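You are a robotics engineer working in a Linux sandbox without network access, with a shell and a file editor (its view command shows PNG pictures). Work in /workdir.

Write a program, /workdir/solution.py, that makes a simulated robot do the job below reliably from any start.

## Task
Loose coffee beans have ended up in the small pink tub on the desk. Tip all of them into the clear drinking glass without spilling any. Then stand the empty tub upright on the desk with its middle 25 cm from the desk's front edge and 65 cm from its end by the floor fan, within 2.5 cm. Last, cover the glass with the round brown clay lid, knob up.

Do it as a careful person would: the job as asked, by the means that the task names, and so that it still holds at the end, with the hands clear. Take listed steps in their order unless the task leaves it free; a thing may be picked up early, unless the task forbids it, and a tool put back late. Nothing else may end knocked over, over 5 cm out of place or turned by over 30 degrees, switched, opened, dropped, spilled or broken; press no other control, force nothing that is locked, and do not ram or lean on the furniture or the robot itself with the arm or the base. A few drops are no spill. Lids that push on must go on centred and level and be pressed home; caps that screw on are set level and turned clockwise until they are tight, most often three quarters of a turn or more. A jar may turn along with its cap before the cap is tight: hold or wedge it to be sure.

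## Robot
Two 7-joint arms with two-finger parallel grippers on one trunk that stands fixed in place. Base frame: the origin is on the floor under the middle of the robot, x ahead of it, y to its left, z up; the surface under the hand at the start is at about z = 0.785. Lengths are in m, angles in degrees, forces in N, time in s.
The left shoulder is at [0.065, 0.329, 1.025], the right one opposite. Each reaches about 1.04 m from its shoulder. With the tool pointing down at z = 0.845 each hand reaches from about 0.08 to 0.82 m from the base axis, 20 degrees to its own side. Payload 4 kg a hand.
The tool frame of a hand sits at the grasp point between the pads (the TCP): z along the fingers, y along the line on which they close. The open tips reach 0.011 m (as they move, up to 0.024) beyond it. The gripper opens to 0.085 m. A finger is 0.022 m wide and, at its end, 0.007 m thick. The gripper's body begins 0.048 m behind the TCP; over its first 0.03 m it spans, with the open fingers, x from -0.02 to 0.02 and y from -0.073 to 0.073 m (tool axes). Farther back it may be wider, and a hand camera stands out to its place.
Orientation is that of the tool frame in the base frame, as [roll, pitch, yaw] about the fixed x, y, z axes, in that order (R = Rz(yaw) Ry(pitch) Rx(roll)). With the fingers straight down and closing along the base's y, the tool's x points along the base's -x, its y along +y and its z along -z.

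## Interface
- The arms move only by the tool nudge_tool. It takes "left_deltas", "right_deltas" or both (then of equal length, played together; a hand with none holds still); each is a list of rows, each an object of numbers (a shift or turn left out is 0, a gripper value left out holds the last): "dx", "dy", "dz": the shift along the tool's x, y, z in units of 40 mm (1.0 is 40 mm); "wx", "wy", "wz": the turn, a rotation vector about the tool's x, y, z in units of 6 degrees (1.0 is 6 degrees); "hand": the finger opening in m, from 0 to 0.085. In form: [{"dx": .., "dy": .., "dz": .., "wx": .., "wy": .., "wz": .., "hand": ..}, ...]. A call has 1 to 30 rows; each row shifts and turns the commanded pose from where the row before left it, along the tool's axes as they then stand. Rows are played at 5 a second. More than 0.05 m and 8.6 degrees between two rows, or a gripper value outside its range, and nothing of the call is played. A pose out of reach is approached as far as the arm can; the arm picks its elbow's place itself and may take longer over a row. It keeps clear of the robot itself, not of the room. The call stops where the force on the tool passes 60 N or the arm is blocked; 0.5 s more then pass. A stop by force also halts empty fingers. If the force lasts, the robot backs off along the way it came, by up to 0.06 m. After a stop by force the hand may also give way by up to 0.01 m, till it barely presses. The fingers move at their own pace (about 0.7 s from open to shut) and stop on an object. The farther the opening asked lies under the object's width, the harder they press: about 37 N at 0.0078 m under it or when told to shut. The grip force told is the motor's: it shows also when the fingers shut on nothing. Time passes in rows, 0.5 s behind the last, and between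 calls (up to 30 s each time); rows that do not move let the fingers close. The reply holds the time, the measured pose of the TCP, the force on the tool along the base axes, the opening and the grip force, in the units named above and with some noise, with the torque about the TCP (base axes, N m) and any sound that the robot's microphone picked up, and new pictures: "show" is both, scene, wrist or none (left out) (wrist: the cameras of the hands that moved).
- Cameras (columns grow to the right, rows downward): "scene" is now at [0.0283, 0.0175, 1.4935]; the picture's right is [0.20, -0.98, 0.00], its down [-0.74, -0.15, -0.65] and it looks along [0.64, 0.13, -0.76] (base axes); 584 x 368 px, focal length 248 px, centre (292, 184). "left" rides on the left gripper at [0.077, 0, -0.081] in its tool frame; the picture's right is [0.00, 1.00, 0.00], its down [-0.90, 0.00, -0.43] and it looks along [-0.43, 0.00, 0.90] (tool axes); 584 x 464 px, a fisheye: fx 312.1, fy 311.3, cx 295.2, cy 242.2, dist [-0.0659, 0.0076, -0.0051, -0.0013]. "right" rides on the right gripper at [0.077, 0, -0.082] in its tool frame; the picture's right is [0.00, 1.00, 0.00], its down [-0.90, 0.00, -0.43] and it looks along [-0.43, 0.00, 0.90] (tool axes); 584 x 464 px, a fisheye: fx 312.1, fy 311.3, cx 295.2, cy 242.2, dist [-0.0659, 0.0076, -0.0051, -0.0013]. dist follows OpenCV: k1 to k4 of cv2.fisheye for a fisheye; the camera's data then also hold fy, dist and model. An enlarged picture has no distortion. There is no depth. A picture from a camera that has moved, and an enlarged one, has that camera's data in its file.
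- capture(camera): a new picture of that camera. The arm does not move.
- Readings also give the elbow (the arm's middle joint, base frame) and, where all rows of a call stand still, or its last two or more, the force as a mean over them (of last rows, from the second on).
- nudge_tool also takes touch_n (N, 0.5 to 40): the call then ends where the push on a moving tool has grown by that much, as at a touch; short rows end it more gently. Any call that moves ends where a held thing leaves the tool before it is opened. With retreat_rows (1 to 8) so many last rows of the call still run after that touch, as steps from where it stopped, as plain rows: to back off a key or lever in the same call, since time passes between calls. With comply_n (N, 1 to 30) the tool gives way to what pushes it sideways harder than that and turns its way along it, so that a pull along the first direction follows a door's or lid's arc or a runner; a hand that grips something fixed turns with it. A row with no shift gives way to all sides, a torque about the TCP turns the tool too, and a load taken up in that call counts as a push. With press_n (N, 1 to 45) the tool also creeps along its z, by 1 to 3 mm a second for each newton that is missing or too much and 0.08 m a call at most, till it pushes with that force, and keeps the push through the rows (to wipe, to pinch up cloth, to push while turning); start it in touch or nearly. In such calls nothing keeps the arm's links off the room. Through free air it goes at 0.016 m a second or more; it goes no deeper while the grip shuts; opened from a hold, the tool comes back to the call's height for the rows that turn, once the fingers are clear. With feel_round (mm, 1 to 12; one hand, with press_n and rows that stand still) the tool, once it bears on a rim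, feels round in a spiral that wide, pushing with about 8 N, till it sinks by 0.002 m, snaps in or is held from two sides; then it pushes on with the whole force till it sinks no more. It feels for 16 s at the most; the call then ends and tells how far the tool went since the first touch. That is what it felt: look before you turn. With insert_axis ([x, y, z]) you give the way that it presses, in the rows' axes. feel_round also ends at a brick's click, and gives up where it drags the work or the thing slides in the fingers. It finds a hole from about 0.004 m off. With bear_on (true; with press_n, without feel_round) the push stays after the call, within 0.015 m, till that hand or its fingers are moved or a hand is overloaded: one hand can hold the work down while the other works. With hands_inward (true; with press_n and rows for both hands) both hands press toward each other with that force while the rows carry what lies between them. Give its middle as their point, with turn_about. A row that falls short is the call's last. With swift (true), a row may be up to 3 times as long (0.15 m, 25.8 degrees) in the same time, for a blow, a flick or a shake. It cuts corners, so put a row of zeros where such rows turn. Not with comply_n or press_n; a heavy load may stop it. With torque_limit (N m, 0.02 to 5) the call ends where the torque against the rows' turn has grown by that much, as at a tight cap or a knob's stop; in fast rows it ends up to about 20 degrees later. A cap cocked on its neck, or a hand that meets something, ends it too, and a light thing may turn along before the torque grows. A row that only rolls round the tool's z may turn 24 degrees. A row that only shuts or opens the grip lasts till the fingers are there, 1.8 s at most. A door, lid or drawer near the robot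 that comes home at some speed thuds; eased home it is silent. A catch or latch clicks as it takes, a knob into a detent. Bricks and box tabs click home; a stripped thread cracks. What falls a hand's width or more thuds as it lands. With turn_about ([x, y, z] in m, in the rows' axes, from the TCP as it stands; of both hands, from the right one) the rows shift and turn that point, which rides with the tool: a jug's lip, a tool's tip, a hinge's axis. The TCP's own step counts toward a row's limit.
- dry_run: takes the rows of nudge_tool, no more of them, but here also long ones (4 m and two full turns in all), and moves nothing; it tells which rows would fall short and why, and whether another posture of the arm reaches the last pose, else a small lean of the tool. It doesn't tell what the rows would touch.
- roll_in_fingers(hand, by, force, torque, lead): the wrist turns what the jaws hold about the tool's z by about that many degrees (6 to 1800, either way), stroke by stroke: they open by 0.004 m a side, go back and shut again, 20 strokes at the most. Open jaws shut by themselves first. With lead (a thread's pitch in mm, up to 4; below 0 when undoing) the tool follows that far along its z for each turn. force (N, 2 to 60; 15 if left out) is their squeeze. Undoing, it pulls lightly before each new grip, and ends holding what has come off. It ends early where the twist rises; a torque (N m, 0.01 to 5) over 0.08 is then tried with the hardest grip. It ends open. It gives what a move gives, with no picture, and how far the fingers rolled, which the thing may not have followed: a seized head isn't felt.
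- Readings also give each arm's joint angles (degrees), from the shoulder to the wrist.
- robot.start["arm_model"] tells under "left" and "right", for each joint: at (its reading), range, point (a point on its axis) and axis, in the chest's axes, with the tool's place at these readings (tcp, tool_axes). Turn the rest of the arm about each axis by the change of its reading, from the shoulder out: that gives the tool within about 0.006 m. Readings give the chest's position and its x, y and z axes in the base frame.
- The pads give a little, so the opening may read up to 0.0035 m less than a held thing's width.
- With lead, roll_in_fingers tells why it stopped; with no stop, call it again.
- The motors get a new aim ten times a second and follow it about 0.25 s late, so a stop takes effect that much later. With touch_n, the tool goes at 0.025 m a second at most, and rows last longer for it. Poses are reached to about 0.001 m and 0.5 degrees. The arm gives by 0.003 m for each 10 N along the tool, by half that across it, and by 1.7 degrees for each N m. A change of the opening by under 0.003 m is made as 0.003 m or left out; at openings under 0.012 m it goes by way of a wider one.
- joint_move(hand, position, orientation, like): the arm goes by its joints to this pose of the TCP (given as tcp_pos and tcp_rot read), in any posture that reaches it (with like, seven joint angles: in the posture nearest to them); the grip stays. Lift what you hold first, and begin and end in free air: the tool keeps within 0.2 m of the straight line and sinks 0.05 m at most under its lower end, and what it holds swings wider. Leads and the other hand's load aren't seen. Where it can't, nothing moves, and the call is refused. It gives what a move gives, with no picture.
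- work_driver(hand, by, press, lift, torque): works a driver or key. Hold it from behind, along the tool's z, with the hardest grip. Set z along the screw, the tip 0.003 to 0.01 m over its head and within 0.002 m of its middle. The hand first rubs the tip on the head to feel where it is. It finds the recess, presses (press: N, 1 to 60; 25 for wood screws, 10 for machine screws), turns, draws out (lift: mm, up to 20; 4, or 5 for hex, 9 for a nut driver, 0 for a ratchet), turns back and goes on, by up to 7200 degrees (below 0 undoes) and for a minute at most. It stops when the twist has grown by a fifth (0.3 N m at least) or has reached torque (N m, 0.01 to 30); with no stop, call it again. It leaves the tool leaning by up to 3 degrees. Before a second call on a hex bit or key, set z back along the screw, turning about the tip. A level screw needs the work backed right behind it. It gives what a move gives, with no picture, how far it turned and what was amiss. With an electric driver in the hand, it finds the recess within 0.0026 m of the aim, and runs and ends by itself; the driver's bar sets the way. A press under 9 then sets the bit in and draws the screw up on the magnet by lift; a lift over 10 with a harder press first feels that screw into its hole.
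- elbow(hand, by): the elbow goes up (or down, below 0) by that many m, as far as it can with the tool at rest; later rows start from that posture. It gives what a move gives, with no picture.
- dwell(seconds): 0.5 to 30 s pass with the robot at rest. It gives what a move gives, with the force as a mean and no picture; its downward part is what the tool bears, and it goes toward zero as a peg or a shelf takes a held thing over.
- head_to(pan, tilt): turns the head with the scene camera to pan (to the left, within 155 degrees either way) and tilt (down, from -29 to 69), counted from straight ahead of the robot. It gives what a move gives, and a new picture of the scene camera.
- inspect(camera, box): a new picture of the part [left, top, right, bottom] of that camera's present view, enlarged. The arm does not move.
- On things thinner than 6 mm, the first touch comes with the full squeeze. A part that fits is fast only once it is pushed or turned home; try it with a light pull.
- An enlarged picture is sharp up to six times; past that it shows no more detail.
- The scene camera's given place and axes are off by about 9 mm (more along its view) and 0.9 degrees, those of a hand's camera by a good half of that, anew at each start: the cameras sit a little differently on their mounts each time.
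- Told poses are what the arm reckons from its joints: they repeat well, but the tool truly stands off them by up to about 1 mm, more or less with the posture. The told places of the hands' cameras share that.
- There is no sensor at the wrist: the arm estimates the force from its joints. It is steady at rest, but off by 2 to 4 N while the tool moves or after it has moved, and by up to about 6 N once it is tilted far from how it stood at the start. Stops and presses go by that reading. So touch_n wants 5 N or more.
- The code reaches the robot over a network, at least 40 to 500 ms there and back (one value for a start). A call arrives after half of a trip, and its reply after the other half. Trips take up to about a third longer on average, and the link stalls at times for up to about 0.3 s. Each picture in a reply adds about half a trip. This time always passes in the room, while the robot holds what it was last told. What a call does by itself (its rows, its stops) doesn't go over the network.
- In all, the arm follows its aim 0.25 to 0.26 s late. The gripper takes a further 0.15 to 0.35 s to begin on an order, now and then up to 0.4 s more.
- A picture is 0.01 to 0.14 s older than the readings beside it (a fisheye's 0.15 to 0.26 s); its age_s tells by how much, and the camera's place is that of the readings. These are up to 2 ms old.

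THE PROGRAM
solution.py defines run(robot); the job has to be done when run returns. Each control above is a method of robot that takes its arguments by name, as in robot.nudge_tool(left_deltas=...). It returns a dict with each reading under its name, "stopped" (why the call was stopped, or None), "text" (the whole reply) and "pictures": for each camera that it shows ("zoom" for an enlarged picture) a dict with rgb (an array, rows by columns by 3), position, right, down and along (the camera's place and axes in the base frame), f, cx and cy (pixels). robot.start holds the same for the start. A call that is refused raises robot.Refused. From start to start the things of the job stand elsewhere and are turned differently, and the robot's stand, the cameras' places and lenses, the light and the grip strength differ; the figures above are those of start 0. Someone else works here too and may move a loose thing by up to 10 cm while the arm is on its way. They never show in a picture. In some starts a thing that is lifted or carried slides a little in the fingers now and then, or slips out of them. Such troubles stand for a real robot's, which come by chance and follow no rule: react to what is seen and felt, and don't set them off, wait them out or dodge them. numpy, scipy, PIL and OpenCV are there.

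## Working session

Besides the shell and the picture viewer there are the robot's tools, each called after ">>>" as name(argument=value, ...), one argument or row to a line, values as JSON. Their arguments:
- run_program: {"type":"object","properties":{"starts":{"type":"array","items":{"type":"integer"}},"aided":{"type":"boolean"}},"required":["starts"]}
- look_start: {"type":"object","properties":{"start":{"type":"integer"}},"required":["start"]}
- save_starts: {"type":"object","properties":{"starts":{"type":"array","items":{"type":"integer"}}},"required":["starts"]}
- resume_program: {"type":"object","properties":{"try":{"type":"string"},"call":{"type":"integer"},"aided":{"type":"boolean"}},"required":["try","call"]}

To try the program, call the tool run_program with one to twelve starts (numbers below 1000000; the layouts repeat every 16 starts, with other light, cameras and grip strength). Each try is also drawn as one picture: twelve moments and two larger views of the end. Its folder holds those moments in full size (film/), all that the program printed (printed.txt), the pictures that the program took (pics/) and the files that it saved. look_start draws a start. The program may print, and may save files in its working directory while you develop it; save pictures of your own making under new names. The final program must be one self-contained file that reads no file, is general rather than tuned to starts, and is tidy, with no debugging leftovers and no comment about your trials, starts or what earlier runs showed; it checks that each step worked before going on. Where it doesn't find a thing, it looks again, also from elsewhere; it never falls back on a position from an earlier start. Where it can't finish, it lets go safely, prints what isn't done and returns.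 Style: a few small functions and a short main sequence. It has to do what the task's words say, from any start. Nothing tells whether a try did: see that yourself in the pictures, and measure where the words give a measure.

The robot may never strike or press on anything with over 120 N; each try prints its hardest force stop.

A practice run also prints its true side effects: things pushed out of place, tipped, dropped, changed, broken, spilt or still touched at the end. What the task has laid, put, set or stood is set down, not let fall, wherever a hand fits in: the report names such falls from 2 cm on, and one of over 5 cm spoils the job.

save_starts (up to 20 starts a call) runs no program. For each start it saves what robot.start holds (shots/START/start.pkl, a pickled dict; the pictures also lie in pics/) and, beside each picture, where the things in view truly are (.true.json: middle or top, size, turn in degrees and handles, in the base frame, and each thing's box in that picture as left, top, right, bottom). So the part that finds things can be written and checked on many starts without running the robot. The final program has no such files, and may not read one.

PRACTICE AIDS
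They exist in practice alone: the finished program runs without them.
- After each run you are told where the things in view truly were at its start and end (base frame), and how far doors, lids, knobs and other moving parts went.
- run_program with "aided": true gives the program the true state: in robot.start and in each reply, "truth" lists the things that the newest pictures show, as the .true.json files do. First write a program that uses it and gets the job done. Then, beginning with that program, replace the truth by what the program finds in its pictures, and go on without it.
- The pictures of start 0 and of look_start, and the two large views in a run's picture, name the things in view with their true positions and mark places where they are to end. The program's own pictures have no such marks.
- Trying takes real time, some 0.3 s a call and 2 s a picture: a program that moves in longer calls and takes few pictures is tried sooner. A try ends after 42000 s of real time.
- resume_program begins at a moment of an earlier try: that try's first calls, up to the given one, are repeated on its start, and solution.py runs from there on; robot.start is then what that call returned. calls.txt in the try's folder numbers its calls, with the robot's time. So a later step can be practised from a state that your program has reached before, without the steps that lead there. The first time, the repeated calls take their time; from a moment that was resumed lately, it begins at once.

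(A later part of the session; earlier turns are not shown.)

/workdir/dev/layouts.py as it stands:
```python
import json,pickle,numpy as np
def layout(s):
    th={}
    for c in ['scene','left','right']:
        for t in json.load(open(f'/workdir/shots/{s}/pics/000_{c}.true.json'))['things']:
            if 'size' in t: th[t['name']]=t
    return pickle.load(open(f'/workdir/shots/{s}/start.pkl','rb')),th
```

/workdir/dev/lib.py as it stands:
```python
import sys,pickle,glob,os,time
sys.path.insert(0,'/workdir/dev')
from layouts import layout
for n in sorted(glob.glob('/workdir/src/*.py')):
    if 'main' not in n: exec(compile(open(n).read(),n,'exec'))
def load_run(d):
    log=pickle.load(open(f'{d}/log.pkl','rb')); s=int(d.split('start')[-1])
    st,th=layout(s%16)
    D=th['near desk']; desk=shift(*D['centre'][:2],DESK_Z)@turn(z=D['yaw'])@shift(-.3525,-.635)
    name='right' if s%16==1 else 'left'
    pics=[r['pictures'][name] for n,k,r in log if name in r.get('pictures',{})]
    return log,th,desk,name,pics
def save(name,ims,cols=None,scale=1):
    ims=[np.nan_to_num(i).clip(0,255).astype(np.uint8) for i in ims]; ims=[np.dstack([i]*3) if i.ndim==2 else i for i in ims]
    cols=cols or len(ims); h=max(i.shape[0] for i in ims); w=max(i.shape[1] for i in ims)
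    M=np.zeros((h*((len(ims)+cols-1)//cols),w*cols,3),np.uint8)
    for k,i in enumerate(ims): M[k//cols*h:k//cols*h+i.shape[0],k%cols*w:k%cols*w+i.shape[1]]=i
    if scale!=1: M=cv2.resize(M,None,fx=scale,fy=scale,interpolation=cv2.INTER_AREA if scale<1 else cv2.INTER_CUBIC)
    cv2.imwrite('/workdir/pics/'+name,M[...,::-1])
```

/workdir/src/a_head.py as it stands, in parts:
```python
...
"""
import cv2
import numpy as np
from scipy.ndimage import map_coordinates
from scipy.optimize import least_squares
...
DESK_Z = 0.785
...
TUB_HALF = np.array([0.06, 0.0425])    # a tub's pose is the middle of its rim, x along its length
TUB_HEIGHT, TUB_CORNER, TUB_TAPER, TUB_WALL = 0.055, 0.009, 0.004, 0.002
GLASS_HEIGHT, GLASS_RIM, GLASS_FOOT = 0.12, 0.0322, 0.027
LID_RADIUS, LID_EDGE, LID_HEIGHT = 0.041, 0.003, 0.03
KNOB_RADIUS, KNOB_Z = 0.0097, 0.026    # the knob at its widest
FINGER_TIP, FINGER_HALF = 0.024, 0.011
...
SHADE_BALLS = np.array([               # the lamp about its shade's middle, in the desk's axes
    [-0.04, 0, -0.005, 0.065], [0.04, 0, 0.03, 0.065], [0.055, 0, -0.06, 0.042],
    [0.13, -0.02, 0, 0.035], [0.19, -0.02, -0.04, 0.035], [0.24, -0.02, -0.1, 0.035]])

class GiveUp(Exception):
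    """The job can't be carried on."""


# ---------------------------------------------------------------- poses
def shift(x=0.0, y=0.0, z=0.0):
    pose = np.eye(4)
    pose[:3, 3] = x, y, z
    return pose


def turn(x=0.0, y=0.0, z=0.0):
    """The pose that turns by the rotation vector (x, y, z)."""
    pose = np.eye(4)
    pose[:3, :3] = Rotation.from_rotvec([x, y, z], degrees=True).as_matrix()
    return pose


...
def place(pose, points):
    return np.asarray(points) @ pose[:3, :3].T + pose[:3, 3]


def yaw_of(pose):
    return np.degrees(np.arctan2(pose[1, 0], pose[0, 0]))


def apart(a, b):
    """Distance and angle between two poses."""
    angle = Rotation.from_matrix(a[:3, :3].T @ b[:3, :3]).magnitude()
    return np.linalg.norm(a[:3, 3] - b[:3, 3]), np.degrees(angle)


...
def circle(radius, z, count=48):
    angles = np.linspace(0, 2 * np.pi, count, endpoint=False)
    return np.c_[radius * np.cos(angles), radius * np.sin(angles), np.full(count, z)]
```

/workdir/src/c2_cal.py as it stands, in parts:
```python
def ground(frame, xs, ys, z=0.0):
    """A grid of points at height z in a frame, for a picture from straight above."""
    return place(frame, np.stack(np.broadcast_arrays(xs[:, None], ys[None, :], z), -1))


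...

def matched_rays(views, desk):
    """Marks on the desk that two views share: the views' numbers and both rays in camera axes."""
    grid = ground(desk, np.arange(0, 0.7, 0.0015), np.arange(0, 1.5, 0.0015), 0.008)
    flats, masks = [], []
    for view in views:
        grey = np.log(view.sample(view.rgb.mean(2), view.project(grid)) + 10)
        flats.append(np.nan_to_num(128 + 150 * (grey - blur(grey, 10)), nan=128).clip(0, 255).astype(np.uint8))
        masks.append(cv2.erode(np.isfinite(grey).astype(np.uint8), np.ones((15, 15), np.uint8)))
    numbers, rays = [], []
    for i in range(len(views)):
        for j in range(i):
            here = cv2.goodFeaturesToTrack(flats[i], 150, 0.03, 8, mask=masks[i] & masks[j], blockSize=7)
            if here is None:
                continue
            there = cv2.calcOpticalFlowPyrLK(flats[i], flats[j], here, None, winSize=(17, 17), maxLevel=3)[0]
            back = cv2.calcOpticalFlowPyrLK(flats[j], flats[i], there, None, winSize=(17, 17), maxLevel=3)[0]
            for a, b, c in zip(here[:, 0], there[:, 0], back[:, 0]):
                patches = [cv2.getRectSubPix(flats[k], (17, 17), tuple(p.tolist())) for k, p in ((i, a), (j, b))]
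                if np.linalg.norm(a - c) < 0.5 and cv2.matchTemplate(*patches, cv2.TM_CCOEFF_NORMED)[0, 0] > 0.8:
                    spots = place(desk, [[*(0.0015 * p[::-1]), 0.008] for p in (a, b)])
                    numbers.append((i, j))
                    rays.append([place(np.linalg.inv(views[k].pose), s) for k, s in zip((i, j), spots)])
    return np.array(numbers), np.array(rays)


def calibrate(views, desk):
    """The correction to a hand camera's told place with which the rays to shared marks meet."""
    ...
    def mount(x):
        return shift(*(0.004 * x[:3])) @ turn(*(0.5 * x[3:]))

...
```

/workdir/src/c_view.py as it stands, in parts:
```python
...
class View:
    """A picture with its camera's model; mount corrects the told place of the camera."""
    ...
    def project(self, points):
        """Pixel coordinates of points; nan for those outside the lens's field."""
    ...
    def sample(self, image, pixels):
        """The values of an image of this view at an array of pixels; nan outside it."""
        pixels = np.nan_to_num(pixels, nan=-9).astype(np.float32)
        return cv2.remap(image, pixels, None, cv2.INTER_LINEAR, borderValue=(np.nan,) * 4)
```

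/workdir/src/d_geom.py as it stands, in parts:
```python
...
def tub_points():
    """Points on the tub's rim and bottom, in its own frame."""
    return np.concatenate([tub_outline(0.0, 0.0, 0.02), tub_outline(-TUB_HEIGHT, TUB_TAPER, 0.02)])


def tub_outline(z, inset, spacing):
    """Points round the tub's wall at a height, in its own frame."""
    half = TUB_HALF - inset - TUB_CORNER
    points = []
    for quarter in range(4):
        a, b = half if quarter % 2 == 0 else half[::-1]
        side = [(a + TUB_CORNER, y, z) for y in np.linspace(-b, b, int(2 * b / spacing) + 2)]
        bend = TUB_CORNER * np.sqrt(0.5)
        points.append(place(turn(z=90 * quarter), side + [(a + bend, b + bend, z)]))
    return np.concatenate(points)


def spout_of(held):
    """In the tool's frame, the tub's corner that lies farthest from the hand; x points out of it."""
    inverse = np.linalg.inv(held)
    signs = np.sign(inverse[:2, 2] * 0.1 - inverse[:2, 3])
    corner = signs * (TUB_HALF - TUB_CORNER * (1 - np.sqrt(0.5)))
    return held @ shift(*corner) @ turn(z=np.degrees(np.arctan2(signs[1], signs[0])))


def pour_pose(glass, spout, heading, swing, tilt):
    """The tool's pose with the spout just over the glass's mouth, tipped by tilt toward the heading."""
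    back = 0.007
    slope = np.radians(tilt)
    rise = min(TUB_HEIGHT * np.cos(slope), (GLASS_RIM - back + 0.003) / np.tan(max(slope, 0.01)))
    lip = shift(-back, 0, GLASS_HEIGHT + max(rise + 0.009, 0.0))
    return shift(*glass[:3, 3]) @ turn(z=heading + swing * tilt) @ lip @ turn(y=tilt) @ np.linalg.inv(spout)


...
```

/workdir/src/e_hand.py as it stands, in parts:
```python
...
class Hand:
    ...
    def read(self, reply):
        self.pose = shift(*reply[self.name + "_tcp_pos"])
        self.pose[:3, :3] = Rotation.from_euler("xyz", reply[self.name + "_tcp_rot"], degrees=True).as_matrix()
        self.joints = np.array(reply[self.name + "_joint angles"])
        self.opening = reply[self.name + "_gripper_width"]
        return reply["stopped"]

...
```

>>> run_program(
  starts=[16,17,18,19,20,21,22,23,24,25,26,27],
  aided=true,
)

```text
start 16: the program ran to its end; ended at 31 s after 7 calls; force stops 0; side effects: none; picture: runs/008_start16/film.png
truly, at the start (base frame, m): clip tub middle [0.857, 0.339, 0.812], turned 0.0 degrees; drinking glass middle [0.681, 0.377, 0.845], turned -8.0 degrees; near desk middle [0.802, 0.175, 0.392], turned 0.0 degrees; teapot lid middle [0.548, 0.182, 0.8], turned -110.0 degrees; study lamp shade middle [0.84, 0.248, 1.136], turned to -70.0 degrees (shut -70.0, open 10.0)
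truly, at the end (base frame, m): clip tub middle [0.857, 0.339, 0.812], turned 0.0 degrees; drinking glass middle [0.681, 0.377, 0.845], turned -8.0 degrees; near desk middle [0.802, 0.175, 0.392], turned 0.0 degrees; teapot lid middle [0.548, 0.182, 0.8], turned -110.0 degrees; study lamp shade middle [0.84, 0.248, 1.136], turned to -70.0 degrees (shut -70.0, open 10.0)
truly, parts that move: study lamp shade turns from -70 (shut) to 10 (open) degrees: -70 at the start, -70 to -70 on the way, -70 at the end

start 17: the program ran to its end; ended at 34 s after 7 calls; force stops 0; side effects: none; picture: runs/008_start17/film.png
truly, at the start (base frame, m): clip tub middle [0.605, -0.501, 0.812], turned -45.0 degrees; drinking glass middle [0.519, -0.291, 0.845], turned -177.0 degrees; near desk middle [0.62, -0.514, 0.392], turned -45.0 degrees; teapot lid middle [0.281, -0.549, 0.8], turned -2.0 degrees; study lamp shade middle [0.698, -0.489, 1.136], turned to -70.0 degrees (shut -70.0, open 10.0)
truly, at the end (base frame, m): clip tub middle [0.605, -0.501, 0.812], turned -45.0 degrees; drinking glass middle [0.519, -0.291, 0.845], turned -177.0 degrees; near desk middle [0.62, -0.514, 0.392], turned -45.0 degrees; teapot lid middle [0.281, -0.549, 0.8], turned -2.0 degrees; study lamp shade middle [0.698, -0.489, 1.136], turned to -70.0 degrees (shut -70.0, open 10.0)
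truly, parts that move: study lamp shade turns from -70 (shut) to 10 (open) degrees: -70 at the start, -70 to -70 on the way, -70 at the end

start 18: the program ran to its end; ended at 37 s after 7 calls; force stops 0; side effects: none; picture: runs/008_start18/film.png
truly, at the start (base frame, m): clip tub middle [0.957, 0.196, 0.812], turned 0.0 degrees; drinking glass middle [0.659, 0.35, 0.845], turned -116.0 degrees; near desk middle [0.802, 0.125, 0.392], turned 0.0 degrees; teapot lid middle [0.524, -0.15, 0.8], turned -29.0 degrees
truly, at the end (base frame, m): clip tub middle [0.957, 0.196, 0.812], turned 0.0 degrees; drinking glass middle [0.659, 0.35, 0.845], turned -116.0 degrees; near desk middle [0.802, 0.125, 0.392], turned 0.0 degrees; teapot lid middle [0.524, -0.15, 0.8], turned -29.0 degrees; study lamp shade middle [0.84, 0.198, 1.136], turned to -70.0 degrees (shut -70.0, open 10.0)
truly, parts that move: study lamp shade turns from -70 (shut) to 10 (open) degrees: -70 at the start, -70 to -70 on the way, -70 at the end

start 19: the program ran to its end; ended at 38 s after 7 calls; force stops 0; side effects: none; picture: runs/008_start19/film.png
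truly, at the start (base frame, m): clip tub middle [0.869, 0.342, 0.812], turned 0.0 degrees; drinking glass middle [0.672, 0.311, 0.845], turned 172.0 degrees; near desk middle [0.852, 0.125, 0.392], turned 0.0 degrees; teapot lid middle [0.589, -0.225, 0.8], turned -8.0 degrees
truly, at the end (base frame, m): clip tub middle [0.869, 0.342, 0.812], turned 0.0 degrees; drinking glass middle [0.672, 0.311, 0.845], turned 172.0 degrees; near desk middle [0.852, 0.125, 0.392], turned 0.0 degrees; teapot lid middle [0.589, -0.225, 0.8], turned -8.0 degrees; study lamp shade middle [0.89, 0.198, 1.136], turned to -70.0 degrees (shut -70.0, open 10.0)
truly, parts that move: study lamp shade turns from -70 (shut) to 10 (open) degrees: -70 at the start, -70 to -70 on the way, -70 at the end

start 20: the program ran to its end; ended at 42 s after 7 calls; force stops 0; side effects: none; picture: runs/008_start20/film.png
truly, at the start (base frame, m): clip tub middle [0.934, 0.329, 0.812], turned 0.0 degrees; drinking glass middle [0.57, 0.148, 0.845], turned 55.0 degrees; near desk middle [0.802, 0.125, 0.392], turned 0.0 degrees; teapot lid middle [0.657, 0.003, 0.8], turned -16.0 degrees
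truly, at the end (base frame, m): clip tub middle [0.934, 0.329, 0.812], turned 0.0 degrees; drinking glass middle [0.57, 0.148, 0.845], turned 55.0 degrees; near desk middle [0.802, 0.125, 0.392], turned 0.0 degrees; teapot lid middle [0.657, 0.003, 0.8], turned -16.0 degrees; study lamp shade middle [0.84, 0.198, 1.136], turned to -70.0 degrees (shut -70.0, open 10.0)
truly, parts that move: study lamp shade turns from -70 (shut) to 10 (open) degrees: -70 at the start, -70 to -70 on the way, -70 at the end

start 21: the program ran to its end; ended at 32 s after 7 calls; force stops 0; side effects: none; picture: runs/008_start21/film.png
truly, at the start (base frame, m): clip tub middle [0.388, 0.824, 0.812], turned 45.0 degrees; drinking glass middle [0.193, 0.661, 0.845], turned -163.0 degrees; near desk middle [0.515, 0.62, 0.392], turned 45.0 degrees; teapot lid middle [0.446, 0.293, 0.8], turned 118.0 degrees; study lamp shade middle [0.489, 0.698, 1.136], turned to -70.0 degrees (shut -70.0, open 10.0)
truly, at the end (base frame, m): clip tub middle [0.388, 0.824, 0.812], turned 45.0 degrees; drinking glass middle [0.193, 0.661, 0.845], turned -163.0 degrees; near desk middle [0.515, 0.62, 0.392], turned 45.0 degrees; teapot lid middle [0.446, 0.293, 0.8], turned 118.0 degrees; study lamp shade middle [0.489, 0.698, 1.136], turned to -70.0 degrees (shut -70.0, open 10.0)
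truly, parts that move: study lamp shade turns from -70 (shut) to 10 (open) degrees: -70 at the start, -70 to -70 on the way, -70 at the end

start 22: the program ran to its end; ended at 38 s after 7 calls; force stops 0; side effects: none; picture: runs/008_start22/film.png
truly, at the start (base frame, m): clip tub middle [0.817, 0.099, 0.812], turned 0.0 degrees; drinking glass middle [0.517, 0.31, 0.845], turned -33.0 degrees; near desk middle [0.802, 0.125, 0.392], turned 0.0 degrees; teapot lid middle [0.534, -0.011, 0.8], turned -107.0 degrees
truly, at the end (base frame, m): clip tub middle [0.817, 0.099, 0.812], turned 0.0 degrees; drinking glass middle [0.517, 0.31, 0.845], turned -33.0 degrees; near desk middle [0.802, 0.125, 0.392], turned 0.0 degrees; teapot lid middle [0.534, -0.011, 0.8], turned -107.0 degrees; study lamp shade middle [0.84, 0.198, 1.136], turned to -70.0 degrees (shut -70.0, open 10.0)
truly, parts that move: study lamp shade turns from -70 (shut) to 10 (open) degrees: -70 at the start, -70 to -70 on the way, -70 at the end

start 23: the program ran to its end; ended at 38 s after 7 calls; force stops 0; side effects: none; picture: runs/008_start23/film.png
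truly, at the start (base frame, m): clip tub middle [0.922, 0.14, 0.812], turned 0.0 degrees; drinking glass middle [0.508, 0.157, 0.845], turned 60.0 degrees; near desk middle [0.802, 0.125, 0.392], turned 0.0 degrees; teapot lid middle [0.498, 0.036, 0.8], turned -178.0 degrees
truly, at the end (base frame, m): clip tub middle [0.922, 0.14, 0.812], turned 0.0 degrees; drinking glass middle [0.508, 0.157, 0.845], turned 60.0 degrees; near desk middle [0.802, 0.125, 0.392], turned 0.0 degrees; teapot lid middle [0.498, 0.036, 0.8], turned -178.0 degrees; study lamp shade middle [0.84, 0.198, 1.136], turned to -70.0 degrees (shut -70.0, open 10.0)
truly, parts that move: study lamp shade turns from -70 (shut) to 10 (open) degrees: -70 at the start, -70 to -70 on the way, -70 at the end

start 24: the program ran to its end; ended at 37 s after 7 calls; force stops 0; side effects: none; picture: runs/008_start24/film.png
truly, at the start (base frame, m): clip tub middle [0.798, 0.257, 0.812], turned 0.0 degrees; drinking glass middle [0.505, 0.352, 0.845], turned -57.0 degrees; near desk middle [0.802, 0.125, 0.392], turned 0.0 degrees; teapot lid middle [0.673, -0.008, 0.8], turned 180.0 degrees; study lamp shade middle [0.84, 0.198, 1.136], turned to -70.0 degrees (shut -70.0, open 10.0)
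truly, at the end (base frame, m): clip tub middle [0.798, 0.257, 0.812], turned 0.0 degrees; drinking glass middle [0.505, 0.352, 0.845], turned -57.0 degrees; near desk middle [0.802, 0.125, 0.392], turned 0.0 degrees; teapot lid middle [0.673, -0.008, 0.8], turned 180.0 degrees; study lamp shade middle [0.84, 0.198, 1.136], turned to -70.0 degrees (shut -70.0, open 10.0)
truly, parts that move: study lamp shade turns from -70 (shut) to 10 (open) degrees: -70 at the start, -70 to -70 on the way, -70 at the end

start 25: the program ran to its end; ended at 36 s after 7 calls; force stops 0; side effects: none; picture: runs/008_start25/film.png
truly, at the start (base frame, m): clip tub middle [0.837, 0.234, 0.812], turned 0.0 degrees; drinking glass middle [0.51, 0.409, 0.845], turned -97.0 degrees; near desk middle [0.802, 0.175, 0.392], turned 0.0 degrees; teapot lid middle [0.652, 0.002, 0.8], turned 77.0 degrees
truly, at the end (base frame, m): clip tub middle [0.837, 0.234, 0.812], turned 0.0 degrees; drinking glass middle [0.51, 0.409, 0.845], turned -97.0 degrees; near desk middle [0.802, 0.175, 0.392], turned 0.0 degrees; teapot lid middle [0.652, 0.002, 0.8], turned 77.0 degrees; study lamp shade middle [0.84, 0.248, 1.136], turned to -70.0 degrees (shut -70.0, open 10.0)
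truly, parts that move: study lamp shade turns from -70 (shut) to 10 (open) degrees: -70 at the start, -70 to -70 on the way, -70 at the end

start 26: the program ran to its end; ended at 40 s after 7 calls; force stops 0; side effects: none; picture: runs/008_start26/film.png
truly, at the start (base frame, m): clip tub middle [0.909, 0.239, 0.812], turned 0.0 degrees; drinking glass middle [0.599, 0.408, 0.845], turned -77.0 degrees; near desk middle [0.802, 0.175, 0.392], turned 0.0 degrees; teapot lid middle [0.494, -0.146, 0.8], turned -167.0 degrees
truly, at the end (base frame, m): clip tub middle [0.909, 0.239, 0.812], turned 0.0 degrees; drinking glass middle [0.599, 0.408, 0.845], turned -77.0 degrees; near desk middle [0.802, 0.175, 0.392], turned 0.0 degrees; teapot lid middle [0.494, -0.146, 0.8], turned -167.0 degrees; study lamp shade middle [0.84, 0.248, 1.136], turned to -70.0 degrees (shut -70.0, open 10.0)
truly, parts that move: study lamp shade turns from -70 (shut) to 10 (open) degrees: -70 at the start, -70 to -70 on the way, -70 at the end

start 27: the program ran to its end; ended at 41 s after 7 calls; force stops 0; side effects: none; picture: runs/008_start27/film.png
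truly, at the start (base frame, m): clip tub middle [0.893, 0.372, 0.812], turned 0.0 degrees; drinking glass middle [0.588, 0.348, 0.845], turned 29.0 degrees; near desk middle [0.802, 0.125, 0.392], turned 0.0 degrees; teapot lid middle [0.509, -0.151, 0.8], turned -112.0 degrees
truly, at the end (base frame, m): clip tub middle [0.893, 0.372, 0.812], turned 0.0 degrees; drinking glass middle [0.588, 0.348, 0.845], turned 29.0 degrees; near desk middle [0.802, 0.125, 0.392], turned 0.0 degrees; teapot lid middle [0.509, -0.151, 0.8], turned -112.0 degrees; study lamp shade middle [0.84, 0.198, 1.136], turned to -70.0 degrees (shut -70.0, open 10.0)
truly, parts that move: study lamp shade turns from -70 (shut) to 10 (open) degrees: -70 at the start, -70 to -70 on the way, -70 at the end
```

```bash
cd /workdir; cat > /tmp/t.py <<'E'
exec(open('/workdir/dev/lib.py').read())
ims=[]
for d in sorted(glob.glob('/workdir/runs/008*')):
    log,th,desk,name,pics=load_run(d)
    m=calibrate([View(p) for p in pics],desk); x,r,num,J=calibrate.info
    pickle.dump(m,open(d+'/mount.pkl','wb'))
    o=f"{d[-2:]} {(x*[4,4,4,.5,.5,.5]).round(1)} sd {(np.sqrt(np.diag(np.linalg.inv(J.T@J)))*[4,4,4,.5,.5,.5])[:3].round(1)} n{(np.abs(r)<2).sum()} "
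    v=View(pics[1],m); lg=np.log(v.rgb+3); ab=np.dstack([lg[...,0]-lg[...,1],lg[...,2]-lg[...,1],lg[...,1]])
    med=lambda g:np.nanmedian(v.sample(ab,v.project(g)).reshape(-1,3),0)
    D=med(ground(desk,np.arange(0.02,.3,.01),np.arange(.1,.9,.01))); o+=f'desk {D.round(2)}'
    o+=f" floor {(med(ground(desk,np.arange(-.04,-.01,.01),np.arange(.1,.6,.01)))-D).round(2)}"
    L=shift(*th['teapot lid']['centre'][:2],DESK_Z); g=np.arange(-.025,.025,.002); o+=f' lid {(med(ground(L,g,g,.008))-D).round(2)}'
    T=shift(*th['clip tub']['centre'][:2],.84)@turn(z=th['clip tub']['yaw']); o+=f' tub {(med(place(T,tub_outline(-.004,.004,.005))[None])-D).round(2)}'
    print(o)
    G=shift(*th['drinking glass']['centre'][:2],DESK_Z); g=np.arange(.07,-.07,-.001)
    v3=View(pics[3],m)
    ims+=[vv.sample(vv.rgb,vv.project(ground(F,g,g,z)))*1.4 for F,z in ((L,.003),(G,.12),(T,0)) for vv in (v,v3)]
save('a.png',ims,12)
E
python3 /tmp/t.py
```

```text
16 [-3.3  2.4  3.4  0.1  0.1 -0.3] sd [0.2 0.2 0.2] n182 desk [ 0.24 -0.12  4.34] floor [-0.17  0.03  0.11] lid [ 0.12 -0.09 -0.37] tub [0.01 0.16 0.01]
17 [ 1.4 -1.4  9.8  0.   0.2 -0.3] sd [0.2 0.3 0.1] n268 desk [ 0.19 -0.06  4.34] floor [-0.19  0.11 -0.52] lid [ 0.09 -0.08 -0.25] tub [0.   0.16 0.13]
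18 [2.1 3.7 4.3 0.1 0.2 0.2] sd [0.3 0.3 0.2] n134 desk [ 0.14 -0.08  4.43] floor [-0.17  0.05 -0.12] lid [ 0.07 -0.07 -0.17] tub [-0.02  0.17  0.37]
19 [ 4.4  2.7  2.4 -0.2  0.3 -0.5] sd [0.3 0.3 0.3] n141 desk [ 0.2  -0.09  4.4 ] floor [-0.17  0.05  0.04] lid [ 0.09 -0.07 -0.21] tub [-0.03  0.19  0.31]
20 [-1.7  7.8  2.1  0.2 -0.3  0.1] sd [0.3 0.3 0.2] n142 desk [ 0.18 -0.11  4.37] floor [-0.17  0.04  0.09] lid [ 0.13 -0.1  -0.34] tub [-0.01  0.17  0.26]
21 [ 4.   7.  -4.1  0.1  0.2 -0.3] sd [0.5 0.4 0.2] n167 desk [ 0.21 -0.11  4.42] floor [-0.17  0.03 -0.11] lid [ 0.08 -0.08 -0.19] tub [-0.    0.17  0.26]
22 [ 2.9  4.  -7.4  0.1  0.2 -0.1] sd [0.2 0.4 0.2] n147 desk [ 0.18 -0.07  4.57] floor [-0.16  0.03 -0.17] lid [ 0.1  -0.08 -0.3 ] tub [-0.01  0.16  0.41]
23 [-8.5 -6.6  4.3 -0.   0.3  0.4] sd [0.2 0.2 0.1] n247 desk [ 0.24 -0.1   4.44] floor [-0.17  0.03 -0.02] lid [ 0.1  -0.09 -0.35] tub [0.01 0.14 0.18]
24 [ 2.9 -2.2 -8.2  0.5 -0.5  0.2] sd [0.2 0.3 0.2] n196 desk [ 0.22 -0.08  4.43] floor [-0.16  0.08 -0.44] lid [ 0.13 -0.1  -0.34] tub [-0.01  0.16  0.19]
25 [ 0.8 -2.6 -7.   0.3  0.1  0.1] sd [0.2 0.3 0.2] n155 desk [ 0.19 -0.12  4.37] floor [-0.18  0.06 -0.32] lid [ 0.12 -0.1  -0.31] tub [-0.    0.16  0.14]
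26 [ 0.1 -1.5 -5.5  0.2 -0.3 -0.1] sd [0.2 0.2 0.2] n201 desk [ 0.2  -0.1   4.44] floor [-0.17  0.07 -0.41] lid [ 0.06 -0.05 -0.13] tub [-0.02  0.19  0.34]
27 [-2.9 -1.8  2.   0.1  0.4  0.2] sd [0.2 0.2 0.2] n210 desk [ 0.22 -0.09  4.35] floor [-0.16  0.02 -0.14] lid [ 0.07 -0.08 -0.16] tub [-0.02  0.17  0.33]
```

View /workdir/pics/a.png

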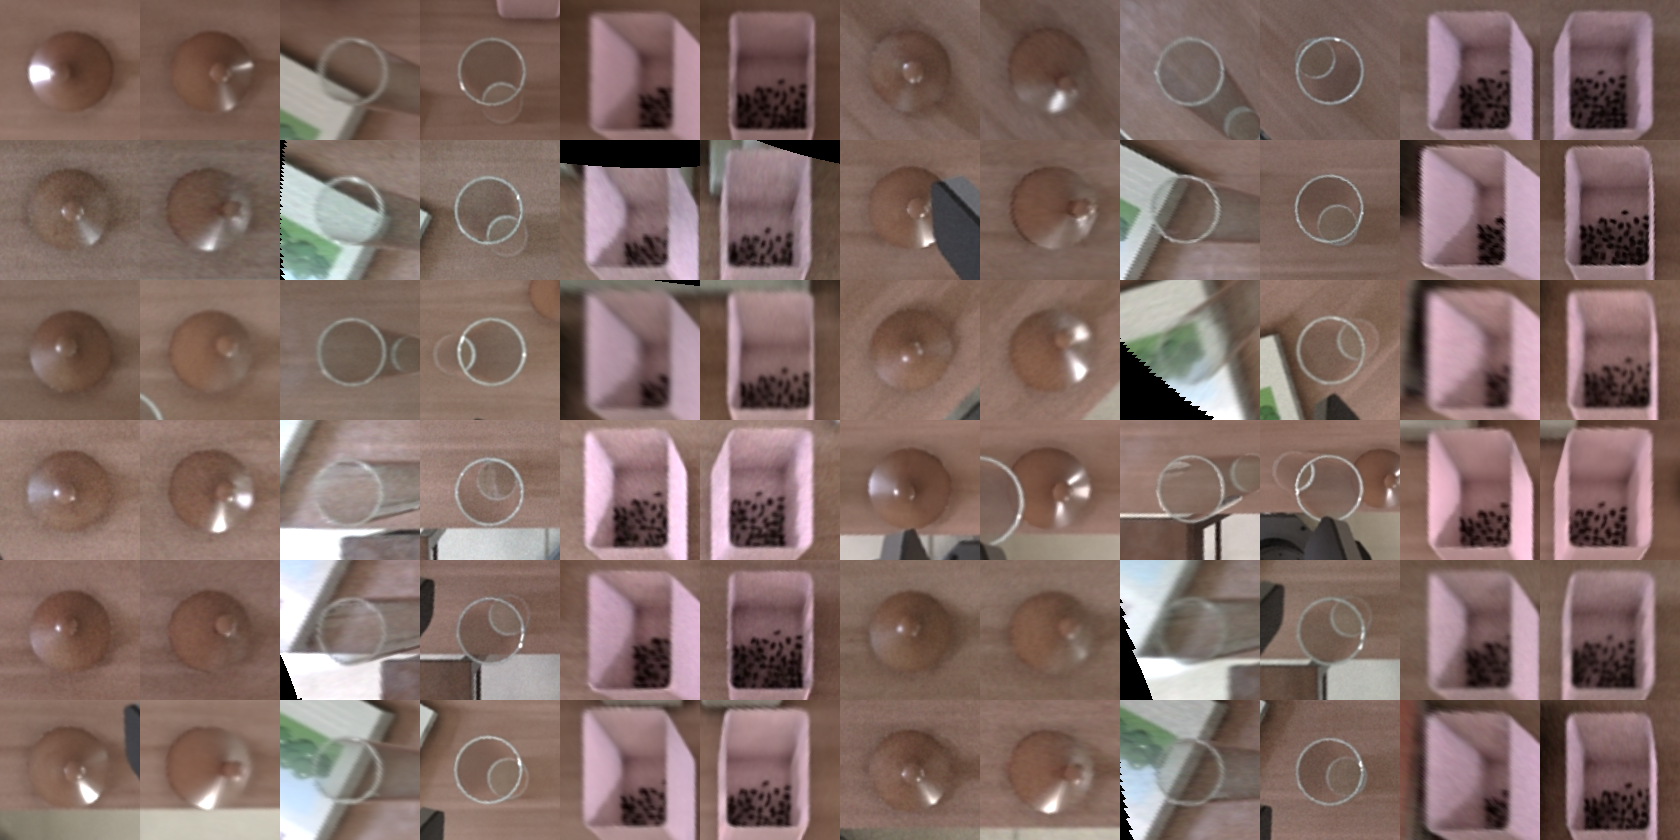

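```bash
cd /workdir; cat > src/c_view.py <<'E'
# ---------------------------------------------------------------- pictures

def blur(image, sigma):
    """A Gaussian blur that passes over nan and keeps it."""
    known = np.isfinite(image)
    total = cv2.GaussianBlur(np.where(known, image, 0).astype(np.float32), (0, 0), sigma)
    weight = cv2.GaussianBlur(known.astype(np.float32), (0, 0), sigma)
    return np.where(known, total / np.maximum(weight, 1e-3), np.nan)


class View:
    """A picture as logarithms of redness, blueness and light (nan where hidden), with its camera."""

    def __init__(self, picture):
        self.told = shift(*picture["position"])
        axes = np.c_[picture["right"], picture["down"], picture["along"]]
        self.told[:3, :3] = Rotation.from_matrix(axes).as_matrix()
        self.pose = self.told
        self.focal = np.array([picture["f"], picture.get("fy", picture["f"])])
        self.centre = np.array([picture["cx"], picture["cy"]]) - 0.5
        self.dist = picture.get("dist")
        red, green, blue = np.log(cv2.GaussianBlur(picture["rgb"].astype(np.float32), (0, 0), 0.7) + 3).transpose(2, 0, 1)
        self.colour = np.dstack([red - green, blue - green, green])
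        if self.dist is not None:
            rows, columns = np.indices(red.shape)
            self.colour[np.hypot(columns - self.centre[0], rows - self.centre[1]) > 0.93 * self.focal[0]] = np.nan

    def project(self, points):
        """Pixel coordinates of points."""
        local = (points - self.pose[:3, 3]) @ self.pose[:3, :3]
        off = np.maximum(np.hypot(local[..., 0], local[..., 1]), 1e-9)
        angle = np.minimum(np.arctan2(off, local[..., 2]), 1.3)
        radius = np.tan(angle) if self.dist is None else angle * np.polyval([*self.dist[::-1], 1], angle ** 2)
        return local[..., :2] * (radius / off)[..., None] * self.focal + self.centre

    def at(self, grid):
        """Redness, blueness and light at a two-dimensional array of points."""
        pixels = self.project(grid).astype(np.float32)
        return cv2.remap(self.colour, pixels, None, cv2.INTER_LINEAR, borderValue=(np.nan,) * 4).transpose(2, 0, 1)

    def cover(self, points):
        """The pixels inside the outline round these points."""
        mask = np.zeros(self.colour.shape[:2], np.uint8)
        return cv2.fillConvexPoly(mask, cv2.convexHull(self.project(points).round().astype(np.int32)), 1) > 0

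    def hide_fingers(self, tool, opening, slack):
        inner = opening / 2
        sections = [(0.012, inner - 0.001, inner + 0.009, FINGER_TIP + 0.001),
                    (0.016, inner - 0.001, inner + 0.027, -0.024),
                    (0.02, 0, 0.066, -0.062)]
        for side in (1, -1):
            rings = [[(x * (half + slack), side * y, z + slack) for x in (1, -1) for y in (near - slack, far + slack)]
                     for half, near, far, z in sections]
            for a, b in zip(rings, rings[1:]):
                self.colour[self.cover(place(tool, a + b))] = np.nan


def ground(frame, xs, ys, z=0.0):
    """A grid of points at height z in a frame, for a map from straight above."""
    return place(frame, np.stack(np.broadcast_arrays(xs[:, None], ys[None, :], z), -1))


E
python3 - <<'E'
s=open('/workdir/src/c2_cal.py').read()
s=s[s.index('def matched_rays'):]
s=s.replace("grey = np.log(view.sample(view.rgb.mean(2), view.project(grid)) + 10)","grey = view.at(grid)[2]")
open('/workdir/src/c_view2_cal.py','w').write(s)
import os; os.remove('/workdir/src/c2_cal.py')
E
cat > src/c_view3_find.py <<'E'
# ---------------------------------------------------------------- finding things

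def pink(red, blue, light):
    return np.clip(blue + np.minimum(red + 0.03, 0), 0, 0.16)


def slope(values):
    """The fall of each row's values, per pixel."""
    return -np.gradient(gaussian_filter1d(values, 1.5, mode="nearest"), 0.5, axis=-1)


def desk_edge(red, blue, light):
    return slope(np.clip(red - np.nanmedian(red[:, :4]), -0.2, 0.03)) / 0.02


def tub_edge(*colour):
    return slope(pink(*colour)) / 0.012


def lid_edge(red, blue, light):
    return np.sqrt(slope(red - blue) ** 2 + (0.4 * slope(light)) ** 2) / 0.012


def glass_edge(red, blue, light):
    pale = light - 2 * red
    narrow, left, right = (np.roll(gaussian_filter1d(pale, 1.5, mode="nearest"), by, 1) for by in (0, 7, -7))
    return (narrow - np.maximum(left, right)) / 0.04


def desk_shape(eye):
    front, end = np.arange(0.02, 1.0, 0.015), np.arange(0.02, 0.5, 0.008)
    points = [(0, y, 0) for y in front] + [(x, 0, 0) for x in end]
    return np.array(points), np.array([(-1, 0, 0)] * len(front) + [(0, -1, 0)] * len(end))


def tub_shape(eye):
    """The tub's outline as seen from eye: its rim, or its bottom where the wall faces the eye."""
    rim, outward = tub_ring(0.0, 0.0, 0.004)
    bottom = rim - TUB_TAPER * outward - [0, 0, TUB_HEIGHT]
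    facing = ((eye - rim) * (outward - [0, 0, TUB_TAPER / TUB_HEIGHT])).sum(1) > 0
    return np.where(facing[:, None], bottom, rim), outward


def glass_shape(eye):
    return circle(GLASS_RIM, GLASS_HEIGHT), circle(1, 0)


def lid_shape(eye):
    return circle(LID_RADIUS, LID_EDGE / 2 - KNOB_Z), circle(1, 0)


def edge_planes(view, pose, shape, edge, reach):
    """Seek an edge across each point of the outline.

    Gives the points that have one, the planes through it and the camera, and how many points are in sight.
    """
    eye = view.pose[:3, 3]
    points, outward = shape(place(np.linalg.inv(pose), eye))
    spots, outward = place(pose, points), outward @ pose[:3, :3].T
    half_pixel = 0.5 * np.median(np.linalg.norm(spots - eye, axis=1)) / view.focal[0]
    count = int(reach / half_pixel) + 9
    offsets = np.arange(-count, count + 1) * half_pixel
    strength = edge(*view.at(spots[:, None] + offsets[:, None] * outward[:, None]))[:, 7:-7]
    in_sight = np.isfinite(strength[:, count - 7])
    strength = np.nan_to_num(strength)
    found = in_sight & (strength.max(1) > 1)
    spots += offsets[7 + strength.argmax(1), None] * outward
    normals = np.cross(spots - eye, np.cross(pose[:3, 2], outward))
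    normals /= np.linalg.norm(normals, axis=1, keepdims=True)
    return points[found], normals[found], normals[found] @ eye, in_sight.sum(), len(points)


def fit(views, guess, shape, edge, spread, reach):
    """Fit a shape's outline to the views; spread is the doubt in its three shifts and three turns.

    Gives the pose, the share of the outline in sight that fits, and the share that is in sight.
    """
    def moved(x):
        return guess @ shift(*(x * spread)[:3]) @ turn(*(x * spread)[3:])

    def misses(x):
        return (place(moved(x), points) * normals).sum(1) - levels

    x = np.zeros(6)
    for width in (reach, reach / 2, 0.003):
        *found, in_sight, total = zip(*[edge_planes(view, moved(x), shape, edge, width) for view in views])
        points, normals, levels = map(np.concatenate, found)
        scale = width / 4
        x = least_squares(lambda x: np.r_[misses(x) / scale, 0.5 * x], x, loss="soft_l1" if width == reach else "cauchy").x
    fit.info = misses(x), points
    return moved(x), np.sum(np.abs(misses(x)) < 0.0013) / max(sum(in_sight), 1), sum(in_sight) / sum(total)


def strongest_line(spots, slopes, angles):
    """The straight line with the greatest rise across it: its normal's angle and its distance."""
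    lines = []
    for angle in angles:
        normal = turn(z=angle)[:2, 0]
        across = slopes @ normal
        votes = np.tanh(across / 0.02) * (np.abs(across) > 0.9 * np.linalg.norm(slopes, axis=1))
        tally = np.bincount(((spots @ normal + 3) / 0.005).astype(int), votes)
        tally = gaussian_filter1d(tally, 2)
        lines.append((tally.max(), angle, (tally.argmax() + 0.5) * 0.005 - 3))
    return max(lines)[1:]


def rough_desk(views):
    """The desk's frame from its red wood: the origin at the front corner by the fan, x inward, y along."""
    grid = ground(shift(z=DESK_Z), np.arange(-0.3, 1.2, 0.004), np.arange(-1.1, 1.1, 0.004))
    slopes = np.concatenate([np.dstack(np.gradient(blur(view.at(grid)[0], 1.2))) for view in views])
    steep = np.nan_to_num(np.linalg.norm(slopes, axis=2)) > 0.012
    spots, slopes = np.concatenate([grid[..., :2]] * len(views))[steep], slopes[steep]
    yaw, front = strongest_line(spots, slopes, range(-80, 81))
    depth = spots @ turn(z=yaw)[:2, 0] - front
    near = (depth > 0) & (depth < 0.4)
    _, end = strongest_line(spots[near], slopes[near], [yaw + 90])
    return turn(z=yaw) @ shift(front, end, DESK_Z)


def find_lamp(view, desk):
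    """Balls round the blue lamp that hangs over the desk, as obstacles."""
    grid = ground(desk, np.arange(0.1, 0.8, 0.003), np.arange(0, 1.3, 0.003), SHADE_HEIGHT)
    red, blue, _ = np.nan_to_num(view.colour).transpose(2, 0, 1)
    _, _, stats, middles = cv2.connectedComponentsWithStats(((blue > 0.22) & (red < -0.35)).astype(np.uint8))
    if len(stats) < 2 or stats[1:, cv2.CC_STAT_AREA].max() < 1000:
        return []
    off = np.linalg.norm(view.project(grid) - middles[1 + stats[1:, cv2.CC_STAT_AREA].argmax()], axis=2)
    shade = shift(*grid.reshape(-1, 3)[off.argmin()]) @ turn(z=yaw_of(desk))
    find_lamp.info = shade, stats[1:, cv2.CC_STAT_AREA].max()
    return [[x, y, z, z, 0, radius] for (x, y, z), radius in zip(place(shade, SHADE_BALLS[:, :3]), SHADE_BALLS[:, 3])]


def ring_mean(image, inner, outer):
    """For each cell of a map, the mean over the ring round it."""
    cells = np.arange(-40, 41) * CELL
    radius = np.hypot(cells[:, None], cells[None, :])
    ring = ((radius >= inner) & (radius < outer)).astype(np.float32)
    return cv2.filter2D(np.nan_to_num(image).astype(np.float32), -1, ring / ring.sum(), borderType=cv2.BORDER_CONSTANT)


def tub_signs(*colour):
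    return ring_mean(pink(*colour) / 0.16, 0, 0.06)


def glass_signs(red, blue, light):
    pale = light - 2 * red
    ridges = np.tanh((blur(pale, 0.7) - blur(pale, 2.5)) / 0.05)
    rings = [ring_mean(ridges, GLASS_RIM + off - 0.001, GLASS_RIM + off + 0.001) for off in (0, -0.004, 0.004)]
    return (rings[0] - np.maximum(rings[1], rings[2])) / 1.3


def lid_signs(red, blue, light):
    red, blue = blur(red, 1.5), blur(blue, 1.5)
    brown = np.clip((red - blue) / 0.12, 0, 1) * (red > 0) * (red < 0.3) * (blue < -0.02) * (blue > -0.3)
    return ring_mean(brown, 0, LID_RADIUS) - ring_mean(brown, LID_RADIUS + 0.002, LID_RADIUS + 0.015)


Thing = namedtuple("Thing", "name signs map_z pose_z shape edge yaws")
TUB = Thing("tub", tub_signs, 0.04, TUB_HEIGHT, tub_shape, tub_edge, (0, 45, 90, 135))
GLASS = Thing("glass", glass_signs, GLASS_HEIGHT, 0.0, glass_shape, glass_edge, (0,))
LID = Thing("lid", lid_signs, 0.006, KNOB_Z, lid_shape, lid_edge, (0,))


def find(thing, view, desk):
    """The pose of a thing that stands on the desk, and how well it was seen; None if it isn't seen."""
    xs, ys = np.arange(-0.05, 0.7, CELL), np.arange(-0.05, 1.3, CELL)
    signs = thing.signs(*view.at(ground(desk, xs, ys, thing.map_z)))
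    peaks = np.argwhere((signs == cv2.dilate(signs, np.ones((41, 41), np.uint8))) & (signs > 0.15))
    best, score = None, 0.0
    find.info = []
    for row, column in sorted(peaks.tolist(), key=lambda peak: -signs[tuple(peak)])[:2]:
        for yaw in thing.yaws:
            guess = desk @ shift(xs[row], ys[column], thing.pose_z) @ turn(z=yaw)
            spread = np.array([0.02, 0.02, 0, 0, 0, 20 * (thing is TUB)])
            pose, fits, in_sight = fit([view], guess, thing.shape, thing.edge, spread, 0.02 if thing is TUB else 0.008)
            find.info.append((pose, signs[row, column], fits, in_sight))
            if fits > 0.55 and in_sight > 0.45 and fits * in_sight > score:
                best, score = pose, fits * in_sight
    return best, score


E
python3 - <<'E'
s=open('/workdir/src/a_head.py').read()
s=s.replace("import cv2\n","from collections import namedtuple\n\nimport cv2\n").replace("map_coordinates","gaussian_filter1d")
s=s.replace("\n\n\nclass GiveUp","\nSHADE_HEIGHT = 0.35\nCELL = 0.0015                          # the grain of the maps of the desk\n\n\nclass GiveUp")
s+='''def tub_ring(z, inset, spacing):
    """Points round the tub's wall at a height, in its own frame, and the way out at each."""
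    half = TUB_HALF - TUB_CORNER
    centres, outward = [], []
    for quarter in range(4):
        a, b = half if quarter % 2 == 0 else half[::-1]
        ys = np.linspace(-b, b, int(2 * b / spacing) + 2)
        centres.append(place(turn(z=90 * quarter), [(a, y, z) for y in (*ys, b)]))
        outward.append(place(turn(z=90 * quarter), [(1, 0, 0)] * len(ys) + [(0.5 ** 0.5, 0.5 ** 0.5, 0)]))
    centres, outward = np.concatenate(centres), np.concatenate(outward)
    return centres + (TUB_CORNER - inset) * outward, outward


'''
open('/workdir/src/a_head.py','w').write(s)
s=open('/workdir/src/d_geom.py').read()
a=s.index('def tub_outline');b=s.index('def spout_of')
s=s[:a]+s[b:]
s=s.replace("[tub_outline(0.0, 0.0, 0.02), tub_outline(-TUB_HEIGHT, TUB_TAPER, 0.02)]","[tub_ring(0.0, 0.0, 0.02)[0], tub_ring(-TUB_HEIGHT, TUB_TAPER, 0.02)[0]]").replace("max(rise + 0.009, 0.0)","max(rise + 0.009, 0.004)")
open('/workdir/src/d_geom.py','w').write(s)
E
cat >> dev/lib.py <<'E'
def tool_of(r,name):
    T=shift(*r[name+'_tcp_pos']); T[:3,:3]=Rotation.from_euler('xyz',r[name+'_tcp_rot'],degrees=True).as_matrix(); return T
def mkview(r,name,mount=None,wood=None,slack=None):
    v=View(r['pictures'][name]); v.rgb=r['pictures'][name]['rgb']
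    if mount is not None: v.pose=v.told@mount
    if name!='scene': v.hide_fingers(tool_of(r,name),r[name+'_gripper_width'],0.001 if mount is not None else 0.006)
    if wood is not None: v.colour[...,:2]-=wood
    return v
def replies(log,name): return [r for n,k,r in log if name in r.get('pictures',{})]
def wood_of(views,desk):
    g=ground(desk,np.arange(0.02,.3,.01),np.arange(.1,.9,.01))
    return np.nanmedian(np.concatenate([v.at(g)[:2].reshape(2,-1) for v in views],1),1)
def truths(th):
    return dict(tub=shift(*th['clip tub']['centre'][:2],.84)@turn(z=th['clip tub']['yaw']),glass=shift(*th['drinking glass']['centre'][:2],DESK_Z),lid=shift(*th['teapot lid']['centre'][:2],DESK_Z+KNOB_Z))
np.set_printoptions(suppress=True,linewidth=200,legacy='1.25')
E
cat > dev/findtest.py <<'E'
exec(open('/workdir/dev/lib.py').read())
import warnings; warnings.simplefilter('ignore')
for d in sorted(sum([glob.glob(p) for p in sys.argv[1:]],[])):
    log,th,desk0,name,pics=load_run(d); t0=time.time()
    st=log[0][2]; R=replies(log,name)[:4]
    desk=rough_desk([mkview(st,c) for c in ('scene','left','right')])
    err=lambda A,B:np.r_[(np.linalg.inv(B)@A)[:2,3]*1000,(yaw_of(np.linalg.inv(B)@A)+90)%180-90].round(1)
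    o=f'{d[-4:]} rough {err(desk,desk0)}'
    m=calibrate([mkview(r,name) for r in R],desk); pickle.dump(m,open(d+'/mount.pkl','wb'))
    wood=wood_of([mkview(r,name,m) for r in R[1:]],desk)
    V=[mkview(r,name,m,wood) for r in R[1:]]
    desk,f,s=fit(V,desk,desk_shape,desk_edge,np.array([.05,.05,0,0,0,3]),.04)
    o+=f' fine {err(desk,desk0)} {f:.2f} {s:.2f}'
    find_lamp(V[1],desk); o+=f' lamp {(np.linalg.inv(desk0)@find_lamp.info[0])[:2,3].round(3)} {find_lamp.info[1]}'
    print(o)
    T=truths(th); o=''
    for thing in (TUB,GLASS,LID):
        o+='   '+thing.name
        for v in V:
            p,sc=find(thing,v,desk)
            wrong=[(round(float(a),2),round(float(b),2)) for q,a,b,c in find.info if apart(q,T[thing.name])[0]>.02 and b>.35 and c>.3]
            right=max([(round(float(a),2),round(float(b),2)) for q,a,b,c in find.info if apart(q,T[thing.name])[0]<.02],default='')
            o+=(f' {err(p,T[thing.name])[:3 if thing is TUB else 2].tolist()}' if p is not None else ' -')+f'{right}'+(f'W{wrong}' if wrong else '')
    print(o.replace(', ',','),f'{time.time()-t0:.0f}s')
E
python3 dev/findtest.py 'runs/008*'
```

```text
rt16 rough [-7.   2.5  0. ] fine [ 0.5  0.3 -0. ] 0.85 0.41 lamp [0.374 0.717] 7805
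   tub [-1.8,-5.7,-0.1](0.88,0.56)W[(0.88,0.41)] [-0.2,-6.5,-0.2](0.78,0.57) -(0.68,0.54)   glass [-1.0,-1.8](0.4,0.71) - [-0.5,-2.0](1.26,1.0)   lid -(0.73,0.39) - [-1.1,-2.0](0.57,0.84) 2s
rt17 rough [  8.2 -14.6   1. ] fine [1.8 2.9 0.1] 0.68 0.54 lamp [0.383 0.717] 6457
   tub -(0.8,0.53)W[(0.8,0.41)] -(0.79,0.48)W[(0.79,0.4)] -(0.8,0.5)W[(0.8,0.47),(0.2,0.35)]   glass [-0.9,1.0](0.92,0.96) [-0.5,0.9](1.09,0.92) [-0.4,0.5](1.2,0.96)   lid - -W[(0.51,0.41),(0.51,0.38)] -(0.58,0.38) 3s
rt18 rough [-7.  17.5  0. ] fine [4.1 4.6 0.2] 0.63 0.41 lamp [0.372 0.72 ] 7787
   tub -(0.84,0.49) -(0.72,0.47) -(0.7,0.48)   glass - - [-1.1,2.1](1.2,1.0)   lid [-0.4,1.5](0.6,0.75) -W[(0.55,0.46)] [0.4,4.5](0.64,0.83) 2s
rt19 rough [-12.   12.5   0. ] fine [1.8 4.1 0.1] 0.80 0.40 lamp [0.374 0.725] 7865
   tub [0.2,3.0,-0.1](0.91,0.61) [0.8,0.7,-0.0](0.5,0.82)W[(0.5,0.62)] -(0.67,0.48)W[(0.67,0.41)]   glass [-2.4,5.0](0.67,0.69) - [-0.3,4.9](1.16,0.96)   lid - -W[(0.57,0.47)] [0.2,5.7](0.66,0.69) 2s
rt20 rough [-7.   2.5  0. ] fine [4.1 0.4 0.2] 0.76 0.39 lamp [0.375 0.719] 7662
   tub -(0.91,0.53)W[(0.91,0.41)] -(0.84,0.49) [0.2,-1.6,0.4](0.61,0.59)   glass [0.1,-0.9](0.91,0.85) [0.7,-2.4](0.46,1.0) [-0.1,-2.8](1.14,1.0)   lid - [0.6,-1.6](0.73,0.88) - 2s
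rt21 rough [-7.6 -1.7  0. ] fine [ 0.7  2.3 -0.1] 0.70 0.43 lamp [0.374 0.719] 7510
   tub -(0.91,0.47) [0.4,-5.9,-0.5](0.65,0.67)W[(0.65,0.54)] [-0.7,-5.9,-0.0](0.62,0.56)   glass -W[(0.32,0.35)] - [1.0,-0.0](0.94,1.0)   lid [0.2,-0.4](0.64,0.79) - [0.5,-0.6](0.66,0.71) 3s
rt22 rough [-7.   2.5  0. ] fine [ 3.3 -2.   0.2] 0.68 0.44 lamp [0.377 0.722] 7306
   tub -(0.77,0.4)W[(0.77,0.43)] -(0.64,0.48)W[(0.64,0.37)] -(0.84,0.44)W[(0.84,0.41)]   glass -(0.38,0.48) - [-1.8,0.8](1.21,0.9)   lid [-0.6,1.6](0.6,0.71) -W[(0.59,0.38)] -(0.6,0.25) 2s
rt23 rough [12.   0.5  1. ] fine [ 5.3 -1.3  0. ] 0.77 0.45 lamp [0.381 0.722] 7847
   tub -(0.79,0.52) -(0.63,0.5) -(0.75,0.47)W[(0.75,0.39)]   glass [2.0,-0.3](1.07,0.81) - [2.7,-1.6](0.85,0.96)   lid - - - 2s
rt24 rough [ 3.  -7.5  0. ] fine [1.1 1.1 0. ] 0.76 0.47 lamp [0.374 0.718] 7448
   tub -(0.88,0.53)W[(0.88,0.36)] [-0.6,-4.8,-0.9](0.74,0.61)W[(0.74,0.44)] [0.6,0.8,-0.9](0.66,0.55)W[(0.21,0.38)]   glass -W[(0.33,0.38),(0.33,0.38)] - [-0.3,0.7](0.89,0.73)W[(0.32,0.42)]   lid [-0.5,0.1](0.62,0.79) [-1.1,-0.2](0.81,0.85) [-0.6,-1.1](0.65,0.77) 2s
rt25 rough [-2.   2.5  0. ] fine [-0.7  2.2 -0.1] 0.69 0.47 lamp [0.374 0.718] 7515
   tub -(0.86,0.43)W[(0.86,0.44)] -(0.75,0.5) -(0.76,0.43)   glass - - [-1.0,1.1](0.91,0.83)   lid - - [-1.7,-0.6](0.54,0.67) 2s
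rt26 rough [-2.  17.5  0. ] fine [5.8 5.2 0.3] 0.74 0.46 lamp [0.375 0.724] 7532
   tub -(0.87,0.46) -(0.75,0.47)W[(0.75,0.38)] -(0.76,0.47)   glass - - [0.8,3.2](1.11,0.85)   lid [1.4,2.4](0.64,0.73) - [2.5,6.0](0.63,0.62) 2s
rt27 rough [-2.   7.5  0. ] fine [2.9 2.9 0.3] 0.78 0.43 lamp [0.37  0.719] 7745
   tub -(0.91,0.51) -(0.85,0.54) [-2.6,-3.7,-0.2](0.7,0.56)W[(0.7,0.41)]   glass -(0.32,0.5) - [-2.4,0.5](1.13,0.89)   lid [-0.7,-0.8](0.61,0.75)W[(0.57,0.38)] - -(0.69,0.35)W[(0.57,0.42)] 2s
```

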